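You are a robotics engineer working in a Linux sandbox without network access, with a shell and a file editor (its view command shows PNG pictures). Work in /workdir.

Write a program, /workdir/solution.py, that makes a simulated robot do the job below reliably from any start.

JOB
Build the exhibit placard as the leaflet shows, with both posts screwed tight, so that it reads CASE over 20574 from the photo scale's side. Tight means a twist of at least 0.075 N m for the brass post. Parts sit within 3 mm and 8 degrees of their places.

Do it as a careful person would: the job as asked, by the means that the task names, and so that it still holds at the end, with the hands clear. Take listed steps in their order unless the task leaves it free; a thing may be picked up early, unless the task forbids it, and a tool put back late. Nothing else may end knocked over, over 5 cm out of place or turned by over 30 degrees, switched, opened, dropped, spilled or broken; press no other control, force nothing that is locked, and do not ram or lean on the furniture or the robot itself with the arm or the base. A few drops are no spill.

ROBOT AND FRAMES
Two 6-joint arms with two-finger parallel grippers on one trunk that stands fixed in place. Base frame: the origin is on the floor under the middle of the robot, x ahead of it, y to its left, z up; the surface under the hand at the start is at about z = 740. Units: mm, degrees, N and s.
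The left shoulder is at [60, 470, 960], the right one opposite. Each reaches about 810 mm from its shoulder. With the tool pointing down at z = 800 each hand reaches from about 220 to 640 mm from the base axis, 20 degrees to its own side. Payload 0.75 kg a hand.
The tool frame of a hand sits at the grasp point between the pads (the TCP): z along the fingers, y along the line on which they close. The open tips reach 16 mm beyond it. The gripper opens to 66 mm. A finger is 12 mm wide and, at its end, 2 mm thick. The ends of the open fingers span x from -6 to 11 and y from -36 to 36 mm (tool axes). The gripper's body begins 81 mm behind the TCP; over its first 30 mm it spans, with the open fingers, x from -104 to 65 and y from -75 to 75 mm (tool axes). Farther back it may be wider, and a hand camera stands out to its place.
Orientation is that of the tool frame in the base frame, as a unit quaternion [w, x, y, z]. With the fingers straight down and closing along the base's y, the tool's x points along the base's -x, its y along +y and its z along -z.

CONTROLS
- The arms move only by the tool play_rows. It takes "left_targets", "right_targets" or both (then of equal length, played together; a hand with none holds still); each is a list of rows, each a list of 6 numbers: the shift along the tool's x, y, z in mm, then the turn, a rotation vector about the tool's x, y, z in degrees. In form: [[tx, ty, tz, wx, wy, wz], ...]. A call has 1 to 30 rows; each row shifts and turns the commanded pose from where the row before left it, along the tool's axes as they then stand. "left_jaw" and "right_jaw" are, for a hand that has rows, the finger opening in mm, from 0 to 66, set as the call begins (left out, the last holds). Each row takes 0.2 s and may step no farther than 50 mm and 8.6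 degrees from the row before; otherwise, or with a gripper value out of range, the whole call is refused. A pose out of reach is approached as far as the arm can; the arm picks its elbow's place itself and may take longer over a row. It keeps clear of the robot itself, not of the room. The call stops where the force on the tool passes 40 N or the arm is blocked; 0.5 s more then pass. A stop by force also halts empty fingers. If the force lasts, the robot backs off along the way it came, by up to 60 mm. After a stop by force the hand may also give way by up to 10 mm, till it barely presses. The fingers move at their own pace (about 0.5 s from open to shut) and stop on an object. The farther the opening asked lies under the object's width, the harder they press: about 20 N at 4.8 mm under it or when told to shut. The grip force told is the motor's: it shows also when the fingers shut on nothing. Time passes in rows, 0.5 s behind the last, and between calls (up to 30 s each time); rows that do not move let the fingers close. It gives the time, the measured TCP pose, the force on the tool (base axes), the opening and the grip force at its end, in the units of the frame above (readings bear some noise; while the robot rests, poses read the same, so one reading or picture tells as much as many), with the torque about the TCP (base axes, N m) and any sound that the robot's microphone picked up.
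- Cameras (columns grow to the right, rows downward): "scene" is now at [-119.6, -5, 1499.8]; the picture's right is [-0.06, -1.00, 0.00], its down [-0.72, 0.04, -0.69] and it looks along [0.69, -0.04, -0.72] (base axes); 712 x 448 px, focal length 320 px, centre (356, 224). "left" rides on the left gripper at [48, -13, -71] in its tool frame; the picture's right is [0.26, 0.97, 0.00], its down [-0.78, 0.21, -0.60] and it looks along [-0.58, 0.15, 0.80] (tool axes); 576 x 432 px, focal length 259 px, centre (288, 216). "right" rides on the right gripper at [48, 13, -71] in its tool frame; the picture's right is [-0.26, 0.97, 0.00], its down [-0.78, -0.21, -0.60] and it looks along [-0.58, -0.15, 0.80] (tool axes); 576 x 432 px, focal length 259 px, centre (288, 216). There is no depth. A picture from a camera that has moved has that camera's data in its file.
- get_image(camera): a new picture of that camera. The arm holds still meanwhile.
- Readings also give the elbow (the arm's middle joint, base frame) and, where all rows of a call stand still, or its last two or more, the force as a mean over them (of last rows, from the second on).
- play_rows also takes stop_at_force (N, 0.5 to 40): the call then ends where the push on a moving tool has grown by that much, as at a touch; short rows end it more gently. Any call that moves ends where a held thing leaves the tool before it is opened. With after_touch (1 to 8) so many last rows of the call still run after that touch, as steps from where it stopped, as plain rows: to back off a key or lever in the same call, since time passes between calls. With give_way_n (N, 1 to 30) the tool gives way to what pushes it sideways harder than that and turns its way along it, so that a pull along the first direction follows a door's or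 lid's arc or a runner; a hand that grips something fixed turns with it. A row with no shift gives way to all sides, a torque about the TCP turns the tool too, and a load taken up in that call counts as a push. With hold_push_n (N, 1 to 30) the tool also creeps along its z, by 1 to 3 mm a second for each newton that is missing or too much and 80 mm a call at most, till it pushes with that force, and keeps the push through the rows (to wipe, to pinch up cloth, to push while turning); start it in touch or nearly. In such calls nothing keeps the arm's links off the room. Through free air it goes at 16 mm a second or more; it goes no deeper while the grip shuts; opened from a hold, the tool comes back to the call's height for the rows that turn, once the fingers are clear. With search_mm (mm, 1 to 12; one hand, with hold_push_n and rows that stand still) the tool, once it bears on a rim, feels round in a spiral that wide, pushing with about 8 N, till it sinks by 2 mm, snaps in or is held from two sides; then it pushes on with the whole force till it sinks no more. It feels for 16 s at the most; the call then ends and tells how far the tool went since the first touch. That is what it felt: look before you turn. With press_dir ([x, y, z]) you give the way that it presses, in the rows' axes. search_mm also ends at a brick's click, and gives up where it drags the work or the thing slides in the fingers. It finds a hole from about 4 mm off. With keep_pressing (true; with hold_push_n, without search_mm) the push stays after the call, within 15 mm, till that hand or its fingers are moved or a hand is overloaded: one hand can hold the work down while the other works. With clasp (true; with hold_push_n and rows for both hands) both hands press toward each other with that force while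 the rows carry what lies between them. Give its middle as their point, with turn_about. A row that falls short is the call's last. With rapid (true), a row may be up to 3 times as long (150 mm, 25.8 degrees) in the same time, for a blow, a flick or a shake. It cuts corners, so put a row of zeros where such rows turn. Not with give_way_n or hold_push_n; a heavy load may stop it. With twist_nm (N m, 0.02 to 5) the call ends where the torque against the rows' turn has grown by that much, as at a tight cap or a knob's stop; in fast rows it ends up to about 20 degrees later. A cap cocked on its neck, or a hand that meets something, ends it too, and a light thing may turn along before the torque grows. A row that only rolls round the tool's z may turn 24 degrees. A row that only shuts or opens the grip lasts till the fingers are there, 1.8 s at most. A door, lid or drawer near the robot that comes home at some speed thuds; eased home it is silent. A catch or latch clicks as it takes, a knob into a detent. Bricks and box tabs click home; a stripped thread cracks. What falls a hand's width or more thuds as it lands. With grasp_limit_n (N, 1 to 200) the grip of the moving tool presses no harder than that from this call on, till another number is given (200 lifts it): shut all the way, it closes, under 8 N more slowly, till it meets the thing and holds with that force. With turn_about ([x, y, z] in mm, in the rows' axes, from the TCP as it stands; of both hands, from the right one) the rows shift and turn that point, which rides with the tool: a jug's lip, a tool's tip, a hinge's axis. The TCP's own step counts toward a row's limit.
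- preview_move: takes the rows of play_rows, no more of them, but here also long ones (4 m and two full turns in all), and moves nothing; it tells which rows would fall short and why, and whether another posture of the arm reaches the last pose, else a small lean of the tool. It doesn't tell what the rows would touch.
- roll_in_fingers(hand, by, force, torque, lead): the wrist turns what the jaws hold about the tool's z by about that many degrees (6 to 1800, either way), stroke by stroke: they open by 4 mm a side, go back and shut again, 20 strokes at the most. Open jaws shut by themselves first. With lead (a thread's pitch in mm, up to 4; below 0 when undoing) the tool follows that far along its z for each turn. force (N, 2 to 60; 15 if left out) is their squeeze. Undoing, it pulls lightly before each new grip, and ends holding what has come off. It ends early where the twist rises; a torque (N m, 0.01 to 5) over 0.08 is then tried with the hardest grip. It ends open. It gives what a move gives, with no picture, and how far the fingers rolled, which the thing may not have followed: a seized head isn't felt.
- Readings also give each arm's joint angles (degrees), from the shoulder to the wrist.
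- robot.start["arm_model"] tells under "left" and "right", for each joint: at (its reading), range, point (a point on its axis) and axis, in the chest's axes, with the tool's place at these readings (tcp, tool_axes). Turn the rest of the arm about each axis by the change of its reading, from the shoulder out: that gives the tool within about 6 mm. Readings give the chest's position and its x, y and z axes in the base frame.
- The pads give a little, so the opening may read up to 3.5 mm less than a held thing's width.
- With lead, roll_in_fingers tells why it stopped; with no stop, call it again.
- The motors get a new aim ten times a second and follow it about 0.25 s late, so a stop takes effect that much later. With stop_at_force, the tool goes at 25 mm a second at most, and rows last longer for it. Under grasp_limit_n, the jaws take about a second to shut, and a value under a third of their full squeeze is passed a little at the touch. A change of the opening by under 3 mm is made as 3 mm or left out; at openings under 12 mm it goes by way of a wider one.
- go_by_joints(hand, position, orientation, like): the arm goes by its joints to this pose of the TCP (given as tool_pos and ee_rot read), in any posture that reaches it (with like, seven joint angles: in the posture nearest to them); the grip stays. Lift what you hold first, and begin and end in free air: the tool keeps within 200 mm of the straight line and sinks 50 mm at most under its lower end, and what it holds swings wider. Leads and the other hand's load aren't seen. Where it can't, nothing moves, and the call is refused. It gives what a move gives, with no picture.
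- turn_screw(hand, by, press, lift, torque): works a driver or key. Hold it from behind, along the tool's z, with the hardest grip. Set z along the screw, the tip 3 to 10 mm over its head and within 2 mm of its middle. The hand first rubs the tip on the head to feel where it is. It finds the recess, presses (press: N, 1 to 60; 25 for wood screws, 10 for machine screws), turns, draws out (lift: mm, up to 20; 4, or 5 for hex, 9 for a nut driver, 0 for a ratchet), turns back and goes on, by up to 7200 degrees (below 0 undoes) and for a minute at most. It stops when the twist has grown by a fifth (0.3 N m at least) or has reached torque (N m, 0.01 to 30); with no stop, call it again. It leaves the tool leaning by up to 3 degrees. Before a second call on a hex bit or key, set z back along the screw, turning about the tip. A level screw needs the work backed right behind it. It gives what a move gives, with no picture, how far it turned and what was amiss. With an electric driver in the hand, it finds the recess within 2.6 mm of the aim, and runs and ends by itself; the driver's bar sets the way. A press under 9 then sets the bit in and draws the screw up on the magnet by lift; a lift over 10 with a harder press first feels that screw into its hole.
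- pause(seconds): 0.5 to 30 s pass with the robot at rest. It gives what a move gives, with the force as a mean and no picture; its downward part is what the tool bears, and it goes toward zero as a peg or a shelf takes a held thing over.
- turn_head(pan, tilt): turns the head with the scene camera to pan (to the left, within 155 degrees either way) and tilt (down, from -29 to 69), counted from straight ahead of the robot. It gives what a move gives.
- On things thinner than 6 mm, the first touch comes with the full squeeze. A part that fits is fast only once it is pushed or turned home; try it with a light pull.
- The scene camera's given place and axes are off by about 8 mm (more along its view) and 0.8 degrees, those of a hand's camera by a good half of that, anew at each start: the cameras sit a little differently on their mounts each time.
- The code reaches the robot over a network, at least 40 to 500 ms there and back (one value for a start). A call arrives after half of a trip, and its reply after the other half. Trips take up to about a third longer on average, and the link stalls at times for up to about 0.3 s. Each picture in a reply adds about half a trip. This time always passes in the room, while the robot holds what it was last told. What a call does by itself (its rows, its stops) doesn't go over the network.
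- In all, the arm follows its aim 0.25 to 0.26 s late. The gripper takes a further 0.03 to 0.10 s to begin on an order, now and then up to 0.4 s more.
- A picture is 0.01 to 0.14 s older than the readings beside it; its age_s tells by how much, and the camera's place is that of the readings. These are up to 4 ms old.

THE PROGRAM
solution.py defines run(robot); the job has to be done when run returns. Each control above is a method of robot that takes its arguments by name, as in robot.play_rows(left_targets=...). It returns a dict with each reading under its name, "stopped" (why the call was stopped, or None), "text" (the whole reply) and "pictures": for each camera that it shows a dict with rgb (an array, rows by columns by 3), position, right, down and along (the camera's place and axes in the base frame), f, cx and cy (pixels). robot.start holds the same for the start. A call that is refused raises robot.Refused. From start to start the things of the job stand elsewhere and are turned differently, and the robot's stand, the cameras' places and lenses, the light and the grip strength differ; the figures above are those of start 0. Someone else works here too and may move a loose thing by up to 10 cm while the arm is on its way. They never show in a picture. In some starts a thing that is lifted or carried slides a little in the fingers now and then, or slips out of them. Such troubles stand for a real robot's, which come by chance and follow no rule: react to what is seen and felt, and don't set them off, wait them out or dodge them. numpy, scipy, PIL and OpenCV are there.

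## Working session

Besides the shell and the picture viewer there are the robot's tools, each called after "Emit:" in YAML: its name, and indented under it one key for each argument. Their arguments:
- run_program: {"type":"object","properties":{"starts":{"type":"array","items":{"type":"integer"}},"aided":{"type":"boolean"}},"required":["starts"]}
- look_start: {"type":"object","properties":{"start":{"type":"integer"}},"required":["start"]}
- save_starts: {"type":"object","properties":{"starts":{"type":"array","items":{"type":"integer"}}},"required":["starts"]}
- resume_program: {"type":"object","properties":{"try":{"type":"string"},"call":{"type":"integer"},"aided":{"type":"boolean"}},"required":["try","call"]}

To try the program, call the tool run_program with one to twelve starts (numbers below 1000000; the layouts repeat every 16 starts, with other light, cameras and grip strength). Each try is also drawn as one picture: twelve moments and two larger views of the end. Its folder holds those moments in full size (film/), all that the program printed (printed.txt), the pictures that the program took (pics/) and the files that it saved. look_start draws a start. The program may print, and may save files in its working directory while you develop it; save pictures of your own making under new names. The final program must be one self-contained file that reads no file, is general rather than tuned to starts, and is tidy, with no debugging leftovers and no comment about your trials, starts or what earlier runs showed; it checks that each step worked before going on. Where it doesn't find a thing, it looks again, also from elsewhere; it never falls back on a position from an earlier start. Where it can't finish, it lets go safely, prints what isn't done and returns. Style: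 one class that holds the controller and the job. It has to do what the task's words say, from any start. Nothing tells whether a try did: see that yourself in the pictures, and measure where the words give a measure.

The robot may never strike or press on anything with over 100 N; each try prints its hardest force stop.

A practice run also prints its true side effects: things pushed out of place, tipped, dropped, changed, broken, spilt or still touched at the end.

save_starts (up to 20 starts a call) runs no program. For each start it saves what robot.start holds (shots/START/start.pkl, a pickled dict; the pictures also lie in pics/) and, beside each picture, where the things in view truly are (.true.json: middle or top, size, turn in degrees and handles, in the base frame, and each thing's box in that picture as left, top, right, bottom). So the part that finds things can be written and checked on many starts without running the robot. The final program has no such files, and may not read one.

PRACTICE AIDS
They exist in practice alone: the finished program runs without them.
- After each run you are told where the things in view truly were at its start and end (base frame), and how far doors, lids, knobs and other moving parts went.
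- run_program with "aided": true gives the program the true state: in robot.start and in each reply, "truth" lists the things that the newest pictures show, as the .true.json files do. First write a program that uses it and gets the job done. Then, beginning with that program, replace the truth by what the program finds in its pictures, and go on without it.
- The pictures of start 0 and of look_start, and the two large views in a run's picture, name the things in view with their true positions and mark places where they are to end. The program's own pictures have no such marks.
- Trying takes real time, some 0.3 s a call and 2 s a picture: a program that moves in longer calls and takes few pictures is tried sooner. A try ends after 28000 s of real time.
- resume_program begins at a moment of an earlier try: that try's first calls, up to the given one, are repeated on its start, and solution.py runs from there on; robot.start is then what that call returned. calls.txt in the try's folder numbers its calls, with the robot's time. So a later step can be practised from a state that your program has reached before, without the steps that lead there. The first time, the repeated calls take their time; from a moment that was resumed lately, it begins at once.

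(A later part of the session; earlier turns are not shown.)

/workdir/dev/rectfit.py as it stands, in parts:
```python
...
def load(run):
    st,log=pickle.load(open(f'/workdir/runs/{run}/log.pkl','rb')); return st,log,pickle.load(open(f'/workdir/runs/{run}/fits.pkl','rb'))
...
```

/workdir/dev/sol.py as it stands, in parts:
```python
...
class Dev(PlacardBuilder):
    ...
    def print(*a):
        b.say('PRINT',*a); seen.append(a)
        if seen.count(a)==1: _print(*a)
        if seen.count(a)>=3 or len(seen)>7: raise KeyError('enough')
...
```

```bash
cd /workdir && cat src/j_steps*; cat dev/devlib.py dev/e12.py dev/brief.sh dev/show.py dev/offplan.py dev/lay.py dev/sub.py
```

```text
    # ------------------------------------------------------------ the steps

    @staticmethod
    def seat(parent, T, depth):
        """A place on a part; what goes there comes straight down into it by `depth`."""
        return Record(parent=parent, T=T, depth=depth)

    def bring(self, arm, seat):
        """Carries the held part to its seat. A bar hides that from the hand, so it halts short for a look."""
        self.park(self.other(arm))
        if arm.held.kind in BARS:
            self.travel(arm, self.over(arm, seat, seat.depth + HOVER + 8, (0, -60)))
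            self.check_hold(arm, seat)
        self.travel(arm, self.over(arm, seat, seat.depth + HOVER))
        self.check_hold(arm, seat)

    def insert(self, arm, seat):
        """Puts the held part into its seat, trying afresh whenever it lands on the rim."""
        part, aim = arm.held, np.zeros(2)
        self.bring(arm, seat)
        part.strayed = True
        for attempt in range(14):
            if part.kind == "post" and part.strayed:
                # One picture ranges a post poorly; standing it beside its hole gives its true height.
                part.strayed = False
                self.peck(arm, seat, (0, -8))
                self.rests_at(part, seat, seat.depth)
            scatter = self.rng.normal(size=2) * min(attempt // 3, 3) * .4
            if self.peck(arm, seat, aim + scatter) < min(seat.depth / 2, 3.5):
                return
            aim = np.clip(aim - .5 * (self.offset(part, seat)[:2] - scatter), -2, 2)
        self.line(arm, self.over(arm, seat, seat.depth + HOVER))
        raise Setback("the %s doesn't go into its place" % part.kind)

    def sits(self, part, seat):
        """Whether a part, as last measured, is home in its seat."""
        T = self.where(seat.parent) @ seat.T
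        gaps = [untwist(inv(T @ spin) @ self.where(part)) for spin in part.shape.spins]
        gap = min(gaps, key=lambda gap: abs(gap[5]))
        slope = abs(gap[4]) * RAD * part.shape.solid[1][0, 0] * .9
        return norm(gap[:2]) < 5 and gap[2] + slope < (3 if part.kind in ("post", "scale") else 4.5) and abs(gap[3]) < 6

    def confirm(self, arm, part, seat):
        """Checks that a part which was just let go is in its seat, if need be with a second look."""
        part.placed = bool(self.track(self.picture(arm), part, .5)) and self.sits(part, seat)
        if not part.placed:
            view = self.look(self.middle(part), [part, self.base], part.shape.nearness, (30, 70))
            if view:
                self.track(view, self.base, stray=NUDGED)
                self.loosen(part.link, [3, 3, 3, 5, 2, 2])
                part.found = self.track(view, part, .5) is not False
            part.placed = part.found and self.sits(part, seat)
        if not part.placed:
            self.attach(part, None, self.where(part), [2, 2, 2, 3, 3, 3])
            raise Setback("the %s isn't in its place" % part.kind)

    def put(self, part, seat):
        """Fetches a part and leaves it in its seat."""
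        turned = self.tilted(seat) if part.kind == "scale" else Record(**vars(seat))
        arm = self.fetch(part, turned)
        if part.kind in TILES:
            place = part.place
            self.read_row(part.kind)
            if part.place != place or part.flip:
                raise Setback("the tile was misread")
        if part.kind == "scale":
            self.bring(arm, turned)
            self.peck(arm, turned, (0, 0))
        else:
            self.insert(arm, turned)
        self.let_go(arm, seat.parent)
        if part.kind == "scale":
            self.attach(part, seat.parent, seat.T, [1.5, 1.5, 1.5, 6, 1, .6])
        elif part.kind == "rail" and part.link.value[0, 0] < 0:
            self.reframe(part, turn(Z, 180))
        self.confirm(arm, part, seat)

    def plan_stroke(self, post, seat):
        """The arm, and its tool poses from the seat, for the longest stroke round a post with the least lean."""
        angles, around = np.arange(0, 720, 8), self.obstacles([], [post])
        for lean in (0, 4, 7, 10, 13, 16):
            options = []
            for arm, sign in itertools.product(self.arms.values(), (1, -1)):
                tools = shift(z=82) @ turn(Z, -angles) @ turn(Y, sign * lean) @ DOWN
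                q = self.joints_for(arm, self.where(seat.parent) @ seat.T @ tools)
                good = (joint_room(q) > 0) & (self.room(arm, q, 30, around, 10.) > 4)
                good[1:] &= abs(np.diff(q[:, 5])) < 90
                options += [(arm, tools[run[1:]]) for run in np.split(np.arange(len(angles)), np.flatnonzero(~good))]
            arm, tools = max(options, key=lambda option: len(option[1]))
            if len(tools) > 9:
                return arm, tools
        raise Setback("the post's top is out of reach")

    def wind(self, arm, seat, tools, width, **options):
        """One stroke of the fingers round a post. Gives the angle turned and the twist read, or None at a stop."""
        self.loosen(seat.parent.link, [.4, .4, 0, 0, 0, .15])
        self.track(self.picture(arm), seat.parent, stray=NUDGED)
        tools, zero = self.where(seat.parent) @ seat.T @ tools, arm.zero.value
        self.line(arm, tools[0], step=8)
        self.settle(arm, tools[0], np.zeros(3), within=.9, tries=3)
        self.set_jaw(arm, 0, 4)
        if abs(arm.gap - width) > 2.5:
            raise Setback("the fingers missed the post")
        path = inverse(forward(arm.q + zero) @ inv(tools[0]) @ tools[1:]) - zero
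        done = self.follow(arm, path, rest=0, free=False, **options)
        torque = self.reading[arm.hand + "_ft_torque"][2] if done else None
        reached = norm(untwist(inv(tools) @ self.where(arm))[:, 3:]).argmin()
        self.set_jaw(arm, 30, 3)
        self.follow(arm, self.joints_for(arm, tools[reached::-1]), free=False)
        return reached * norm(untwist(inv(tools[0]) @ tools[1])[3:]), torque

    def screw(self, post, seat):
        """Runs an entered post down by its shaft, then tightens it by its collar, where the grip gives more twist."""
        arm, tools = self.plan_stroke(post, seat)
        self.park(self.other(arm))
        self.travel(arm, self.within_reach(arm, self.where(seat.parent) @ seat.T @ shift(z=72) @ tools[0]), 40)
        self.track(self.picture(arm), seat.parent, stray=NUDGED)
        self.line(arm, self.where(seat.parent) @ seat.T @ tools[0])
        running, torque = [], 0
        while torque is not None or post.turned < 1000:
            turned, torque = self.wind(arm, seat, tools, 11, twist_nm=.05)
            post.turned += max(turned, 50)
            running += [] if torque is None else [torque]
            if post.turned > 2400:
                post.placed, post.turned = False, 0
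                raise Setback("the post's thread doesn't take")
        tools = turn(Z, -np.arange(0, 41, 4)) @ shift(z=-30) @ tools[0] @ shift(-3)
        twists = []
        while len(twists) < 3 or len(twists) < 7 and sorted(twists)[-2] < TIGHT:
            twists.append((self.wind(arm, seat, tools, 15.3)[1] or 0) - np.median(running or [0]))
        self.line(arm, self.within_reach(arm, shift(z=100) @ self.where(arm)))
        self.attach(post, seat.parent, seat.T @ shift(z=-THREAD), [.2, .2, 1, .3, .3, .1])
        post.twist = max(twists)

    @staticmethod
    def tilted(seat):
        """The hand must lean away from the title, so the scale goes in by its front edge and tips back."""
        return Record(**{**vars(seat), "T": seat.T @ shift(0, -10.5, 3) @ turn(X, SCALE_ROLL) @ shift(0, 12, 0)})

    def early_moves(self, tasks):
        """Yields holds that bring forward the parts which the growing placard would put out of reach."""
        for index, task in enumerate(tasks):
            before = [other for other in tasks[:index] if other.step < task.step]
            if task.part.kind == "post" or task.part.parent or not before:
                continue
            built = [moved(self.where(other.seat.parent) @ other.seat.T, other.part.shape.solid) for other in before]
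            later = joined([self.obstacles([], [other.part for other in before + [task]])] + built)
            seat = self.tilted(task.seat) if task.part.kind == "scale" else task.seat
            holds = self.holds(task.part, self.arms.values(), task.part.shape.grips, seat, later, later)
            cost = min(hold.take for hold in holds)
            try:
                hold = self.plan(task.part, seat, later=later) if cost > 6 else None
            except Setback:
                continue
            if hold and hold.take < cost - 1:
                yield task.part, hold

    # ------------------------------------------------------------ the job

    def tasks(self):
        """The leaflet's steps, with each part's seat."""
        rail_foot, title_foot = PLATE + SHOULDER - 2 * THREAD, PLATE + POST - 2 * THREAD - SOCKET
        rail, title, scale = (self.every(kind)[0] for kind in BARS)
        posts = sorted(self.every("post"), key=lambda post: post.link.value[0, 3] if post.parent is self.base
                       else -self.where(post)[1, 3] / 1000)
        steps = [[(post, side * HOLE, ROW, PLATE - THREAD, THREAD) for post, side in zip(posts, (-1, 1))],
                 [(tile, PITCH * (tile.place - 2), ROW, PLATE - SLOT, SLOT) for tile in self.read_row("number")],
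                 [(rail, 0, ROW, rail_foot, POST - SHOULDER)],
                 [(tile, PITCH * (tile.place - 1.5), ROW, rail_foot + 18 - SLOT, SLOT) for tile in self.read_row("letter")],
                 [(title, 0, ROW, title_foot, SOCKET)], [(scale, 0, FRAME, PLATE, 4)]]
        tasks = [Record(step=step, part=part, seat=self.seat(self.base, shift(x, y, z), depth))
                 for step, rows in enumerate(steps) for part, x, y, z, depth in rows]
        for task in tasks:
            if task.part.kind == "letter" and rail.placed:
                task.seat.parent, task.seat.T = rail, shift(0, -ROW, -rail_foot) @ task.seat.T
        return tasks

    def open_tasks(self):
        return [task for task in self.tasks() if not task.part.placed or task.part.kind == "post" and not task.part.twist]

    def work(self):
        """Does the open tasks, step by step."""
        cleared = None
        while self.open_tasks():
            tasks = self.open_tasks()
            task = min(tasks, key=lambda task: (task.step, not hasattr(task.part.parent, "hand"), task.part.failures))
            if task.step != cleared and not any(arm.held for arm in self.arms.values()):
                cleared = task.step
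                for part, hold in self.early_moves(tasks) if task.step in (0, 2, 3) else ():
                    self.pick(part, hold)
                    self.set_down(hold.arm, hold.station)
            task.part.failures += 1
            if not task.part.placed:
                self.put(task.part, task.seat)
            if task.part.kind == "post":
                self.screw(task.part, task.seat)

    def review(self):
        """Looks at the finished placard from the front. Gives what is amiss."""
        tasks, amiss = self.tasks(), set()
        for x in (-80, 80):
            near = [task.part for task in tasks if task.part.kind != "post" and task.part.link.value[0, 3] * x > -800]
            view = self.look(apply(self.where(self.base), [x, 0, 70]), near, (190, 240), (25, 45),
                             [heading(self.where(self.base)) - 90], 25)
            if view and self.track(view, self.base, .5, NUDGED):
                amiss |= {part.kind for part in near if self.track(view, part, .4) is False}
        amiss |= {task.part.kind for task in self.tasks() if not self.sits(task.part, task.seat)}
        return ["a %s isn't seen in its place" % kind for kind in sorted(amiss)]

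    def recover(self):
        """After a setback, notes what has slipped out and draws the hands back."""
        self.upset, self.unseen = True, boxes()
        for arm in self.arms.values():
            part = arm.held
            if part and arm.gap < 6:
                self.attach(part, None, self.where(part), np.zeros(6))
                arm.held, part.found = None, False
            if arm.held:
                self.line(arm, self.within_reach(arm, shift(z=100) @ self.where(arm)))
            elif self.room(arm, arm.q[None], arm.gap)[0] < 20:
                self.set_jaw(arm, min(max(arm.gap + RELEASE, 30), OPEN))
                self.line(arm, self.within_reach(arm, self.where(arm) @ shift(z=-55)))

    def finish(self):
        """Sets down whatever is still held, and draws both hands clear."""
        for arm in self.arms.values():
            try:
                if arm.held:
                    stations = self.stations(arm.held)
                    costs = self.pose_costs(arm, stations @ inv(arm.held.link.value), OPEN, self.obstacles([], [arm.held]))
                    self.set_down(arm, stations[costs.argmin()])
                self.park(arm)
            except (Setback, self.robot.Refused) as trouble:
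                print("The %s hand isn't clear: %s." % (arm.hand, trouble))

    def build(self):
        amiss = []
        for attempt in range(16):
            try:
                if attempt:
                    self.recover()
                if not self.base.measured:
                    self.calibrate()
                self.survey()
                self.work()
                amiss = self.review()
                break
            except (Setback, self.robot.Refused) as trouble:
                print("Setback: %s." % trouble)
        amiss += ["the %s isn't fitted" % task.part.kind for task in self.open_tasks()]
        amiss += ["a post may not be tight" for post in self.every("post") if post.placed and post.twist < TIGHT]
        self.finish()
        print("Not done: %s." % "; ".join(amiss) if amiss else "The placard is built.")


def run(robot):
    PlacardBuilder(robot).build()
# ======== development only
import pickle,traceback,time
np.set_printoptions(precision=2,suppress=True,linewidth=160)
KIND={'placard base':'base','letter rail':'rail','title bar':'title','photo scale':'scale','brass post':'post','number tile':'number','letter tile':'letter','tile block':'block','leaflet':'leaflet'}
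class Logged:
    def __init__(s,robot): s.robot=robot; s.start=robot.start; s.Refused=robot.Refused; s.log=[]; s.notes=[]; s.n=0
    def __getattr__(s,name):
        f=getattr(s.robot,name)
        def g(**a):
            try: r=f(**a)
            except s.Refused as e: s.log.append((name,a,{'refused':str(e)})); s.notes.append((len(s.log),'REFUSED %s %s'%(name,e))); raise
            s.log.append((name,a,r))
            if 'text' in r and name!='get_image':
                extra=[l for l in r['text'].split('\n') if l.strip() and not any(l.startswith(k) for k in ('stops so far','clock','left_','right_','chest','head','truth','left joints','right joints'))]
                if extra: s.notes.append((len(s.log),'   <%s> '%name+' | '.join(extra)[:400]))
            return r
        return g
class Dev(PlacardBuilder):
    def __init__(s,robot):
        super().__init__(Logged(robot)); s.fits=[]; s.these=[]; s.lastfit=None; s.t0=time.process_time(); s.glyphs=[]
        for i,p in enumerate(s.parts): p.number=i
    def say(s,*a): s.robot.notes.append((len(s.robot.log),' '.join(str(np.round(x,2)) if isinstance(x,(float,np.ndarray,np.floating)) else str(x) for x in a)))
    def picture(s,arm=None):
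        v=super().picture(arm); v.n=len(s.robot.log); return v
    def match(s,view,T,edges,cover):
        f=super().match(view,T,edges,cover); s.lastfit=f; s.these.append(f)
        if f: s.fits.append(dict(n=view.n,uv=f.uv,agrees=f.agrees,share=f.share,T=T@twist(f.change),kind=getattr(s,'tracking',None),f=view.f,centre=view.centre))
        return f
    def track(s,view,part,*a,**k):
        s.tracking=part.kind; s.these=[]; was=part.strayed; part.strayed=False
        r=super().track(view,part,*a,**k); s.tracking=None
        if r is not None: s.say('   track',view.arm.hand[0] if view.arm else 's',part.kind,part.number,r,'STRAYED' if part.strayed else '',*[('%.2f n%d s%.0f %s'%(f.share,f.count,f.surprise,np.round(f.change,1)) if f else '-') for f in s.these])
        if len(s.these)>1 and s.these[1] and not part.strayed and r: s.fits.pop()
        elif len(s.these)>1 and s.these[0] and s.these[1]: s.fits.pop(-2)
        part.strayed|=was
        return r
    def dump(s):
        s.say('cpu',time.process_time()-s.t0,'clock',s.reading['clock'])
        pickle.dump((s.robot.start,s.robot.log),open('log.pkl','wb')); pickle.dump(s.fits,open('fits.pkl','wb')); pickle.dump(s.glyphs,open('glyphs.pkl','wb'))
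        open('notes.txt','w').write(''.join('%d %s\n'%n for n in s.robot.notes))
    def dbg(s,view,tile,k,size,grey,likeness,contrast,weight): s.glyphs.append((getattr(view,'n',0),tile.number,k,size,grey,likeness,contrast,weight))
    def from_truth(s,truth,sig=(1,1,.2,.1,.1,1)):
        for t in truth:
            k=KIND.get(t['name'])
            if k:
                p=[p for p in s.every(k) if not p.found][0]; p.found=p.measured=True
                s.attach(p,None,shift(t['centre'][0],t['centre'][1],t['foot_top_z'][0])@turn(Z,t['yaw']),(2,2,.5,2,2,.1) if k=='post' else sig)
    def of(s,kind): return [p for p in s.parts if p.kind==kind]
    def adopt(s,view,part,T):
        super().adopt(view,part,T); s.say('ADOPT',view.arm.hand[0] if view.arm else 's',part.kind,part.number,part.found,T[:3,3].round(),'%.0f %.0f'%(heading(T),tilt(T)),'merit %.2f fill %.2f'%s.merit,'share %.2f'%(s.lastfit.share if s.lastfit else 0))
    def plan(s,part,seat,*a,**k):
        h=super().plan(part,seat,*a,**k); s.say('PLAN',part.kind,part.number,h.arm.hand,'w',h.width,'lean %.0f off %.0f'%(np.degrees(np.arctan2(h.grip[2,0],-h.grip[2,2])),norm(untwist(inv(h.grip)@h.approach)[3:])*(part.kind!='post')),'take %.1f give %.1f'%(h.take,h.give),'' if h.station is None else 'station %s %.0f'%(h.station[:2,3].round(),heading(h.station))); return h
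    def check(s,truth):
        out=[]; B=[t for t in truth if t['name']=='placard base']; W=shift(*B[0]['centre'][:2],740)@turn(Z,B[0]['yaw'])@inv(s.where(s.base)) if B and s.base.found else np.eye(4)
        for p in s.parts:
            if not p.found: out.append('no-'+p.kind); continue
            T=[t for t in truth if KIND.get(t['name'])==p.kind]
            if not T or p.kind=='leaflet': continue
            c=apply(W,s.middle(p))[:2]; t=min(T,key=lambda t:norm(c-t['centre'][:2])); d=norm(c-t['centre'][:2]); a=(heading(s.where(p))-t['yaw']+180)%360-180
            if p.kind not in TILES+('base',) or not p.measured: a=(a+90)%180-90
            if d>(6 if p.measured else 16) or abs(a)>(5 if p.measured else 30) and p.kind!='post': out.append('BAD-%s%d(%.0f,%.0f)'%(p.kind,p.number,d,a))
        return out
def guarded(robot,f):
    b=Dev(robot)
    try: f(b)
    except Exception: b.say(traceback.format_exc()); print(traceback.format_exc()[-120:])
    finally: b.dump()
def status(b,arm,tag):
    r=b.reading; h=arm.hand
    b.say(tag,'t',r['clock'],'F',r[h+'_force'],'T',r[h+'_ft_torque'],'gap',arm.gap,r[h+'_grasp_force'])
def truth(b,name,near):
    T=[t for t in b.robot.log[-1][2].get('truth',[]) if t['name']==name]
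    if T: t=min(T,key=lambda t:norm(np.array(t['centre'])-near)); b.say('   truth',{k:v for k,v in t.items() if k not in('box','name','size')})
def tr(b,part):
    T=[t for t in b.robot.log[-1][2].get('truth',[]) if KIND.get(t['name'])==part.kind]
    if T:
        W=b.where(part); c=apply(W,part.shape.solid[0][0,:3,3]); t=min(T,key=lambda t:norm(np.array(t['centre'])-c)); b.say('   truth',t['centre'],'yaw',t['yaw'],'tilt',t['tilt'],t['foot_top_z'],'est',c,'%.0f %.0f'%(heading(W),tilt(W)))
def _peck(s,arm,seat,aim):
    h=PlacardBuilder.peck(s,arm,seat,aim); tr(s,arm.held); s.say('PECK',arm.held.kind,'aim',np.array(aim,float),'hover',s.hov[:3],'felt',s.felt[:3],'seen',s.offset(arm.held,seat),'F',arm.force); return h
def _lower(s,arm,seat,*a,**k):
    s.hov=s.offset(arm.held,seat); h=PlacardBuilder.lower(s,arm,seat,*a,**k); s.felt=s.offset(arm.held,seat); return h
Dev.peck=_peck; Dev.lower=_lower
def _peck(s,arm,seat,aim):
    s.hov=None; h=PlacardBuilder.peck(s,arm,seat,aim); tr(s,arm.held); s.say('PECK',arm.held.kind,'%.1f'%h,'aim',np.array(aim,float),'hover',s.hov[:3],'seen',s.offset(arm.held,seat),'F',arm.force); return h
def _lower(s,arm,seat,*a,**k):
    if s.hov is None: s.hov=s.offset(arm.held,seat)
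    PlacardBuilder.lower(s,arm,seat,*a,**k)
Dev.peck=_peck; Dev.lower=_lower; Dev.hov=None
def _wind(s,arm,seat,tools,width,**o):
    n=len(s.robot.log); r=PlacardBuilder.wind(s,arm,seat,tools,width,**o); h=arm.hand
    T=[t for c in s.robot.log[n:] for t in c[2].get('truth',[])]; P=apply(s.where(seat.parent)@seat.T,66*Z)
    y=[(t['yaw'],t['foot_top_z'][0]) for t in T if t['name']=='brass post' and norm(t['centre']-P)<20][:1]; B=[(t['centre'][:2],t['yaw']) for t in T if t['name']=='placard base'][:1]
    s.say('WIND',h,'n',len(tools),'%.0f %s'%r,'before',y,B)
    return r
Dev.wind=_wind
def _mark(name):
    def f(s,*a,**k):
        p=[x for x in a if hasattr(x,'kind')]
        s.say('>>',name,*[(x.kind,x.number) for x in p],'t=%.0f'%s.reading['clock']); r=getattr(PlacardBuilder,name)(s,*a,**k)
        if name in('put',): tr(s,p[0]); s.say('PUT',p[0].kind,s.offset(p[0],a[1]))
        if name=='screw': s.say('SCREWED',p[0].turned,'%.3f'%p[0].twist)
        if name=='survey': s.say('TILES',[(p.number,TEXT[p.kind][p.place],'%.2f'%p.sureness) for p in s.parts if p.kind in TILES])
        return r
    setattr(Dev,name,f)
for _n in('survey','put','screw','pick','set_down','review','recover','finish','confirm'): _mark(_n)
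_print=print
def exp(b):
    global print
    seen=[]
    def print(*a):
        b.say('PRINT',*a); seen.append(a)
        if seen.count(a)==1: _print(*a)
        if seen.count(a)>=3 or len(seen)>7: raise KeyError('enough')
    b.build()
def run(robot): guarded(robot,exp)
#!/bin/bash
# brief.sh RUN from to [width]
awk -v a=$2 -v b=$3 '$1>=a && $1<=b' runs/$1/notes.txt | cut -c1-${4:-170}
# python3 dev/show.py RUN n1,n2,.. | a-b  [cols] [scale]: pictures with their fits
import sys,pickle,numpy as np,cv2
run=sys.argv[1]; st,log=pickle.load(open(f'/workdir/runs/{run}/log.pkl','rb')); fits=pickle.load(open(f'/workdir/runs/{run}/fits.pkl','rb'))
if '-' in sys.argv[2]: a,b=map(int,sys.argv[2].split('-')); ns=[n for n in range(a,min(b,len(log))+1) if log[n-1][0]=='get_image']
else: ns=list(map(int,sys.argv[2].split(',')))
cols=int(sys.argv[3]) if len(sys.argv)>3 else 3; k=float(sys.argv[4]) if len(sys.argv)>4 else 1; ims=[]
for n in ns:
    name,a,r=log[n-1]; im=cv2.resize(r['pictures'][a['camera']]['rgb'][:,:,::-1],None,fx=k,fy=k,interpolation=cv2.INTER_CUBIC)
    for f in fits:
        if f['n']==n and len(sys.argv)<6:
            for u,i in zip(((f['uv']+.5)*k-.5)[::1 if k>=1 else 2],f['agrees'][::1 if k>=1 else 2]): cv2.circle(im,tuple(np.round(u*8).astype(int).tolist()),4,(0,255,0) if i else (255,0,255),-1,cv2.LINE_AA,3)
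    if a['camera']!='scene': im=np.ascontiguousarray(im[::-1,::-1])
    cv2.putText(im,f"{n} {a['camera']}",(4,14),0,.5,(0,255,255)); ims.append(im)
h=max(i.shape[0] for i in ims); w=max(i.shape[1] for i in ims); W=np.zeros((h*((len(ims)+cols-1)//cols),w*min(cols,len(ims)),3),np.uint8)
for i,im in enumerate(ims): W[i//cols*h:,i%cols*w:][:im.shape[0],:im.shape[1]]=im
cv2.imwrite('/workdir/v/a.png',W); print(ns)
# plans every step of every layout without the robot
import sys,pickle,time; sys.path.insert(0,'/workdir/dev')
from sol import *
from lay import things
class Fake:
    Refused=Exception
    def __init__(s,st): s.start=st
for n in map(int,sys.argv[1:]) if len(sys.argv)>1 else range(16):
    b=Dev(Fake(pickle.load(open(f'/workdir/shots/{n}/start.pkl','rb')))); T=things(n); b.from_truth(T); t0=time.process_time()
    blocks(b,T); out=[]; rng=np.random.default_rng(n); sh=lambda l:[l[i] for i in rng.permutation(len(l))]
    tasks=b.list_tasks(b.of('base')[0],sorted(b.of('post'),key=lambda p:-b.where(p)[1,3]),sh(b.of('number')),b.of('rail')[0],sh(b.of('letter')),b.of('title')[0],b.of('scale')[0])
    for i,task in enumerate(tasks):
        part,seat=task.part,task.seat
        if i in(0,7,8):
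            for p,h in b.early_moves(tasks[i:]): out.append('EARLY-%s(%.1f)'%(p.kind,h.take)); b.attach(p,None,h.station,[1]*6)
        txt=part.kind[0]+':'
        for k in range(4):
            try: h=b.plan(part,b.tilted(seat) if part.kind=='scale' else seat)
            except Setback as e: txt+='FAIL'; break
            lean=np.degrees(np.arccos(-h.grip[2,2]))*(1 if h.grip[2,0]>0 else -1)
            txt+='%s%+.0f/%.0f'%(h.arm.hand[0].upper(),lean,norm(untwist(inv(h.grip)@h.approach)[3:])*(part.kind!='post'))
            if h.station is None: txt+='(%.1f,%.1f)'%(h.take,h.give); break
            txt+='(%.1f)>'%h.take
            if part.kind=='post':
                q=b.joints_for(h.arm,h.station@h.grip); h.arm.q=q; b.attach(part,h.arm,inv(h.grip),[1]*6); h.arm.gap=12
            else: b.attach(part,None,h.station,[1]*6)
        b.attach(part,seat.parent,seat.T@shift(z=-4*(part.kind=='post')),[1]*6)
        if part.kind in BARS or 'FAIL' in txt or h.take+h.give>5: out.append(txt)
        elif '>' in txt: out.append(part.kind[0]+'>')
    print(n,' '.join(out),'cpu %.0f'%(time.process_time()-t0),flush=True)
import json,numpy as np,glob
def things(s):
    out={}
    for f in sorted(glob.glob(f'/workdir/shots/{s}/pics/*.true.json')):
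        for t in json.load(open(f))['things']: out[(t['name'],tuple(t['centre']))]=t
    return list(out.values())
if __name__=='__main__':
  for s in range(16):
    T=things(s); g=lambda n:[t for t in T if t['name']==n]
    B=g('placard base')[0]; a=np.radians(B['yaw']); ex=np.array([np.cos(a),np.sin(a)]); ey=np.array([-ex[1],ex[0]]); c=np.array(B['centre'][:2])
    d=lambda p:'%d/%d'%(np.hypot(p[0]-60,p[1]-470),np.hypot(p[0]-60,p[1]+470))
    f=lambda t:'(%d,%d,%d)%s'%(t['centre'][0],t['centre'][1],t['yaw'],d(t['centre']))
    print(s,'base',f(B),'holes',d(c-138*ex+20*ey),d(c+138*ex+20*ey),'posts',[f(t) for t in g('brass post')],'title',[f(t) for t in g('title bar')],'rail',[f(t) for t in g('letter rail')],'ntiles',len(g('number tile'))+len(g('letter tile')),'far',max(min(map(int,d(t['centre']).split('/'))) for t in g('number tile')+g('letter tile')))
  print({t['name'] for s in range(16) for t in things(s)})
def sub(p,*pairs):
    p='/workdir/'+p; s=open(p).read()
    for a,b in pairs:
        assert a in s,(p,a); s=s.replace(a,b)
    open(p,'w').write(s)
def cut(p,a,b,new):
    p='/workdir/'+p; s=open(p).read(); i=s.index(a); j=s.index(b,i) if b else len(s); open(p,'w').write(s[:i]+new+s[j:])
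```

View /workdir/start0/pics/000_scene.png

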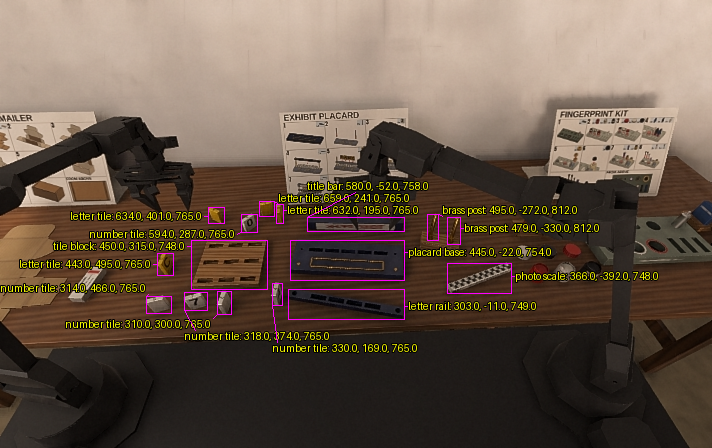

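```bash
cd /workdir && ls runs | tail -8; ls runs/021_start0; grep -n "PECK post\|PLAN post\|>> put\|SCREWED" runs/021_start*/notes.txt | grep -v "number\|letter\|rail\|title\|scale" | cut -c1-190 | head -70
```

```text
020_start0
020_start1
021_start0
021_start1
021_start2
021_start3
021_start4
021_start5
calls.txt
film
film.png
fits.pkl
glyphs.pkl
log.pkl
notes.txt
pics
printed.txt
solution.py
runs/021_start0/notes.txt:83:65 >> put ('post', 7) t=139
runs/021_start0/notes.txt:84:65 PLAN post 7 right w 16 lean -50 off 0 take 2.4 give 1.9 
runs/021_start0/notes.txt:96:89 PECK post 2.2 aim [ 0. -8.] hover [-0.46 -7.39  6.89] seen [-2.49 -8.11  2.08 -0.3   1.03  0.17] F [-4.2 -5.3  4.5]
runs/021_start0/notes.txt:102:99 PECK post 3.6 aim [0. 0.] hover [ 0.15 -1.45  5.92] seen [-2.86  1.08  3.47  0.1   0.93 -0.24] F [-4.6 -4.7  5. ]
runs/021_start0/notes.txt:108:109 PECK post 4.3 aim [ 1.43 -0.54] hover [1.51 0.91 7.86] seen [-1.61 -0.52  4.2   0.25  1.03  0.23] F [-3.1 -1.9 -0.4]
runs/021_start0/notes.txt:114:120 PECK post -0.7 aim [ 2.   -0.28] hover [1.16 0.4  7.77] seen [ 1.58 -0.77 -0.76 -0.17  0.43  0.31] F [-8.3 -9.6  6.5]
runs/021_start0/notes.txt:140:208 SCREWED 1650.0 0.110
runs/021_start0/notes.txt:141:208 >> put ('post', 6) t=420
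runs/021_start0/notes.txt:142:208 PLAN post 6 right w 16 lean -30 off 0 take 1.7 give 0.4 
runs/021_start0/notes.txt:154:231 PECK post 5.4 aim [ 0. -8.] hover [ 0.22 -8.68  6.39] seen [-1.76 -5.26  5.36  0.63  0.46  0.03] F [-1.5 -1.   6.4]
runs/021_start0/notes.txt:160:238 PECK post 3.5 aim [0. 0.] hover [-0.39  0.04  6.61] seen [-2.34  1.76  3.45  0.18  0.27 -0.24] F [-0.3 -0.5  6.8]
runs/021_start0/notes.txt:166:248 PECK post 3.1 aim [ 0. -8.] hover [ 0.08 -7.35  8.31] seen [-1.65 -7.11  3.11  0.22  0.08 -0.1 ] F [-4.7 -3.8  7.4]
runs/021_start0/notes.txt:172:258 PECK post 0.4 aim [ 1.17 -0.88] hover [ 1.62 -0.05  7.54] seen [ 1.69 -0.22  0.3   0.79  1.54 -0.11] F [-3.6 -5.4  8.4]
runs/021_start0/notes.txt:196:338 SCREWED 1440.0 0.145
runs/021_start1/notes.txt:86:74 >> put ('post', 6) t=154
runs/021_start1/notes.txt:87:74 PLAN post 6 right w 11 lean -50 off 0 take 1.3 give inf station [330.   0.] 70
runs/021_start1/notes.txt:93:85 PLAN post 6 left w 16 lean -40 off 0 take 0.8 give 0.8 
runs/021_start1/notes.txt:105:109 PECK post 3.4 aim [ 0. -8.] hover [ 0.61 -7.47  7.1 ] seen [ 1.13 -7.91  3.37  0.26  0.34 -0.24] F [-5.1  3.9  7.5]
runs/021_start1/notes.txt:111:119 PECK post 4.0 aim [0. 0.] hover [-0.26  0.39  7.89] seen [-0.8  -0.63  3.97 -0.17  0.73 -0.31] F [-5.7  4.7  9.3]
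runs/021_start1/notes.txt:117:128 PECK post 4.2 aim [0.4  0.31] hover [-1.64 -1.12  4.63] seen [ 1.6   1.53  4.19  0.34  0.26 -0.09] F [-6.3  6.1  5.7]
runs/021_start1/notes.txt:123:137 PECK post 4.4 aim [-0.4  -0.45] hover [-0.27  0.49  6.45] seen [ 1.16 -1.57  3.92 -3.16 -5.42 -0.13] F [-1.9  1.5  6.4]
runs/021_start1/notes.txt:129:144 PECK post 3.5 aim [ 0. -8.] hover [ 0.12 -8.    8.42] seen [-0.07 -7.83  3.47  0.25  0.31  0.09] F [-3.5  0.1  9.8]
runs/021_start1/notes.txt:135:153 PECK post 4.0 aim [-0.83  0.18] hover [-1.    0.36  7.93] seen [ 0.42  1.42  3.98  0.46  0.18 -0.11] F [-7.8  5.7  7.3]
runs/021_start1/notes.txt:141:163 PECK post 3.7 aim [-0.84 -1.19] hover [-1.79 -1.58  6.4 ] seen [ 2.1   0.41  3.65  0.58 -0.17 -0.39] F [-5.2  2.5  9.1]
runs/021_start1/notes.txt:147:170 PECK post 3.7 aim [-1.87 -1.01] hover [-1.57 -0.9   8.18] seen [ 0.08  0.26  3.72  0.35 -0.14 -0.  ] F [-6.   3.7  7.5]
runs/021_start1/notes.txt:153:180 PECK post 3.7 aim [-1.97 -0.79] hover [-0.1  -0.39  8.97] seen [-1.13 -0.09  3.69  0.32  0.06 -0.24] F [-5.8  2.   7.5]
runs/021_start1/notes.txt:159:190 PECK post 3.8 aim [-3.28  0.25] hover [-2.03  0.41  7.36] seen [-1.91  1.5   3.81  0.28 -0.22  0.03] F [-5.3  4.6  8.3]
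runs/021_start1/notes.txt:165:198 PECK post 3.3 aim [-1.51 -1.22] hover [-1.61 -1.31  7.05] seen [ 1.09  0.51  3.32  0.77  0.29 -0.75] F [-1.3 -1.   9.3]
runs/021_start1/notes.txt:171:208 PECK post 3.4 aim [-0.42 -1.37] hover [ 0.3  -1.62  7.47] seen [ 0.69 -0.91  3.39  0.47  0.37 -0.18] F [-5.8  4.7  8.9]
runs/021_start1/notes.txt:177:218 PECK post 3.5 aim [-1.05  0.16] hover [-1.08 -0.76  5.98] seen [ 0.53  0.81  3.47  0.16 -0.1  -0.27] F [-7.   5.2  7.3]
runs/021_start1/notes.txt:183:225 PECK post 3.6 aim [-2.8   0.09] hover [-3.18  0.49  7.98] seen [-2.26  1.26  3.63  0.35  0.13  0.07] F [-7.5  7.   8.5]
runs/021_start1/notes.txt:189:234 PECK post 3.4 aim [-0.9  -2.21] hover [-0.52 -2.42  6.65] seen [ 0.83 -1.58  3.4   0.13 -0.19 -0.24] F [-1.2 -2.5  7.8]
runs/021_start1/notes.txt:195:244 PECK post 3.5 aim [-1.8  -0.89] hover [-1.47 -1.91  6.73] seen [-0.95  0.55  3.51  0.41  0.04  0.12] F [-4.   1.9  8.3]
runs/021_start1/notes.txt:216:248 >> put ('post', 6) t=375
runs/021_start1/notes.txt:217:248 PLAN post 6 left w 16 lean -45 off 0 take 0.0 give 1.0 
runs/021_start1/notes.txt:225:257 PECK post 4.0 aim [ 0. -8.] hover [-0.25 -7.59  8.08] seen [ 0.76 -5.38  3.93  0.67 -0.33 -0.02] F [-1.2  0.   7.7]
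runs/021_start1/notes.txt:231:264 PECK post 3.8 aim [0. 0.] hover [-0.13 -0.08  7.29] seen [-0.78  0.92  3.78 -0.09  0.22 -0.16] F [-4.9  4.3  6. ]
runs/021_start1/notes.txt:237:272 PECK post 0.3 aim [ 0.39 -0.46] hover [ 0.1  -0.9   7.86] seen [ 0.6  -2.49  0.3  -0.09  0.    0.53] F [-11.3   5.1  11.1]
runs/021_start1/notes.txt:261:345 SCREWED 1424.0 0.130
runs/021_start1/notes.txt:262:345 >> put ('post', 7) t=592
runs/021_start1/notes.txt:263:345 PLAN post 7 right w 16 lean -30 off 0 take 1.9 give 0.5 
runs/021_start1/notes.txt:275:368 PECK post 4.3 aim [ 0. -8.] hover [ 0.42 -8.66  6.65] seen [-1.16 -7.31  4.24  0.01  0.17  0.25] F [-1.6 -0.5  5.5]
runs/021_start1/notes.txt:281:378 PECK post 4.3 aim [0. 0.] hover [ 3.18 -1.89  6.63] seen [-3.76  3.07  4.24  0.65  0.72  0.24] F [-3.1 -2.9  7.8]
runs/021_start1/notes.txt:287:387 PECK post 4.5 aim [ 1.88 -1.54] hover [ 2.08 -2.54  5.94] seen [ 0.81 -0.64  4.46  0.06  0.17  0.25] F [-0.6  0.5  7.2]
runs/021_start1/notes.txt:293:394 PECK post 4.5 aim [ 1.47 -1.22] hover [ 1.89 -1.28  6.97] seen [-0.05  1.37  4.5   0.53  0.02  0.13] F [-2.3 -2.1  8.3]
runs/021_start1/notes.txt:299:405 PECK post 0.6 aim [ 1.86 -2.41] hover [ 3.42 -2.65  6.42] seen [-2.   -1.66  0.56 -0.07  0.86  0.36] F [-6.  -5.3  5.7]
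runs/021_start1/notes.txt:327:502 SCREWED 1650.0 0.120
runs/021_start2/notes.txt:68:56 >> put ('post', 7) t=124
runs/021_start2/notes.txt:69:56 PLAN post 7 right w 11 lean -50 off 0 take 1.3 give inf station [330.   0.] 70
runs/021_start2/notes.txt:75:69 PLAN post 7 left w 16 lean -50 off 0 take 1.1 give 1.2 
runs/021_start2/notes.txt:87:93 PECK post 3.9 aim [ 0. -8.] hover [-0.45 -8.21  7.76] seen [ 0.56 -7.02  3.91  0.29  0.03 -0.27] F [-5.1  5.8  6.6]
runs/021_start2/notes.txt:93:102 PECK post 4.0 aim [0. 0.] hover [0.49 0.08 8.23] seen [ 2.94  3.83  3.96  0.58  0.07 -0.6 ] F [-0.8 -0.2  6.6]
runs/021_start2/notes.txt:99:111 PECK post 4.0 aim [-1.47 -1.92] hover [-1.72 -1.64  8.07] seen [-0.9  -0.22  3.92  0.38  0.32  0.12] F [-2.1 -0.9  7.4]
runs/021_start2/notes.txt:105:119 PECK post 4.0 aim [-1.02 -1.81] hover [-1.31 -1.44  6.91] seen [-0.38 -1.68  3.99  0.05  0.29  0.15] F [-1.7 -0.3  5.5]
runs/021_start2/notes.txt:111:125 PECK post 3.9 aim [-1.53 -0.69] hover [-1.44 -0.98  7.25] seen [ 0.28  1.13  3.86  0.39  0.23 -0.33] F [-2.1  1.9  6.1]
runs/021_start2/notes.txt:117:135 PECK post 3.9 aim [-1.62 -0.28] hover [-0.8  -0.95  8.44] seen [-1.27  0.88  3.8   0.46  0.49  0.08] F [-2.7 -1.9  8.9]
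runs/021_start2/notes.txt:123:143 PECK post 3.8 aim [-0.57 -1.62] hover [-0.4  -1.78  6.84] seen [-0.   -0.39  3.79  0.2   0.08 -0.05] F [-3.1  0.7  5.7]
runs/021_start2/notes.txt:129:153 PECK post 3.8 aim [-0.28 -2.05] hover [-0.39 -1.55  7.23] seen [ 3.08  0.15  3.77  0.5   0.35 -0.81] F [-7.6  6.7  8.7]
runs/021_start2/notes.txt:135:163 PECK post 3.8 aim [-2.15 -0.32] hover [-2.21  0.02  7.49] seen [ 0.    2.04  3.8   0.6   0.45 -0.15] F [-5.5  5.7  8.7]
runs/021_start2/notes.txt:141:172 PECK post 3.8 aim [-1.45 -2.1 ] hover [-1.   -2.18  7.45] seen [-0.55 -0.73  3.81  0.57  0.32  0.08] F [-7.4  6.5  9.2]
runs/021_start2/notes.txt:147:182 PECK post 3.7 aim [-2.73 -1.38] hover [-2.57  0.51  9.35] seen [-3.69 -1.34  3.73  0.35  0.2   0.02] F [-5.9  5.   9.2]
runs/021_start2/notes.txt:153:191 PECK post 3.8 aim [-2.8  -0.88] hover [-2.86 -0.57  6.65] seen [-2.95 -0.07  3.8   0.11 -0.01 -0.03] F [-2.5  1.8  5.5]
runs/021_start2/notes.txt:159:201 PECK post 3.7 aim [ 0.3  -1.62] hover [-0.2  -2.59  7.7 ] seen [ 1.41 -0.18  3.65  0.18  0.34 -0.17] F [-5.9  3.6  9.2]
runs/021_start2/notes.txt:165:209 PECK post 3.7 aim [-0.13 -2.74] hover [-0.56 -2.67  7.49] seen [ 1.48 -0.99  3.61  0.88  0.54 -0.01] F [-5.9  5.6  9.6]
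runs/021_start2/notes.txt:171:216 PECK post 3.7 aim [-1.99  0.54] hover [-1.93  0.99  8.24] seen [-1.91  1.05  3.67  0.22  0.68 -0.3 ] F [-4.7  1.8  9.2]
runs/021_start2/notes.txt:192:220 >> put ('post', 7) t=340
runs/021_start2/notes.txt:193:220 PLAN post 7 left w 16 lean -55 off 0 take 0.0 give 1.5 
runs/021_start2/notes.txt:201:231 PECK post 3.6 aim [ 0. -8.] hover [ 0.25 -8.09  7.57] seen [ 0.01 -5.22  3.57 -1.77  0.26  0.34] F [-3.9  2.9  8.8]
runs/021_start2/notes.txt:207:241 PECK post 3.9 aim [0. 0.] hover [-0.4   0.85  6.79] seen [ 1.34  3.32  3.86  0.76 -0.38  0.21] F [-2.6  0.7  8.4]
runs/021_start2/notes.txt:213:248 PECK post 3.7 aim [ 0. -8.] hover [-0.33 -8.1   8.68] seen [ 4.17 -3.79  3.67  1.07 -0.27 -0.27] F [ 0.4 -0.3  8.4]
```

```bash
cd /workdir && grep -n "left the tool\|PRINT\|slipped" runs/021_start2/notes.txt | cut -c1-260; python3 - <<'E'
import pickle,numpy as np
st,log=pickle.load(open('/workdir/runs/021_start2/log.pkl','rb'))
for i,(n,a,r) in enumerate(log):
    if r.get('stopped') and 'left' in str(r['stopped']) and 'tool' in str(r['stopped']):
        for k in range(i-6,i+2):
            n,a,r=log[k]
            h='left' if 'left_targets' in a else 'right'
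            print(k+1,n,{x:(len(v) if isinstance(v,list) else v) for x,v in a.items()},r.get('clock'),r.get(h+'_tool_pos'),r.get(h+'_finger_gap'),r.get('stopped'))
        print()
E
```

```text
172:217 PRINT Setback: the post doesn't go into its place.
527:803    <play_rows> stopped in row 18 (left hand): the held thing left the tool; the commanded pose is now the measured one
528:803 PRINT Setback: the left arm was stopped on its way.
568:850    <play_rows> stopped in row 5 (right hand): the held thing left the tool; the commanded pose is now the measured one
569:850 PRINT Setback: the right arm was stopped on its way.
603:877 PRINT Setback: the title is not where it was.
639:920 PRINT Setback: the title can't be found.
670:960 PRINT Setback: the title can't be found.
703:1001 PRINT Setback: the title can't be found.
732:1001 PRINT n(seen)>7: raise KeyError('enough')
797 play_rows {'left_targets': 4} 1311.4 [570.8, 283.6, 782.2] 31.8 None
798 play_rows {'left_targets': 5, 'left_jaw': 0.0} 1313.2 [570.0, 284.3, 780.4] 10.8 None
799 play_rows {'left_targets': 6} 1315.0 [570.0, 285.3, 806.6] 10.8 None
800 get_image {'camera': 'left'} None None None None
801 play_rows {'left_targets': 21} 1320.4 [508.1, 183.4, 942.0] 10.8 None
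802 play_rows {'left_targets': 20} 1325.1 [384.3, 73.8, 1003.2] 10.8 None
803 play_rows {'left_targets': 20} 1329.2 [344.9, 49.8, 809.8] 0.0 stopped in row 18 (left hand): the held thing left the tool; the commanded pose is now the measured one
804 go_by_joints {'hand': 'left', 'position': 3, 'orientation': 4, 'like': 7} 1330.1 [303.8, -513.5, 1030.1] 66.0 None

844 play_rows {'right_targets': 5} 1402.2 [570.1, -259.6, 767.8] 42.0 None
845 play_rows {'right_targets': 2} 1403.2 [576.9, -256.7, 772.2] 42.0 None
846 play_rows {'right_targets': 2} 1404.2 [572.4, -260.2, 772.2] 42.0 None
847 play_rows {'right_targets': 5, 'right_jaw': 0.0} 1406.1 [572.1, -260.3, 772.5] 21.8 None
848 play_rows {'right_targets': 6} 1407.9 [570.0, -261.6, 796.4] 21.8 None
849 get_image {'camera': 'right'} None None None None
850 play_rows {'right_targets': 17} 1410.1 [575.9, -258.9, 894.5] 0.0 stopped in row 5 (right hand): the held thing left the tool; the commanded pose is now the measured one
851 go_by_joints {'hand': 'right', 'position': 3, 'orientation': 4, 'like': 7} 1411.0 [572.0, -260.4, 893.8] 0.0 None
```

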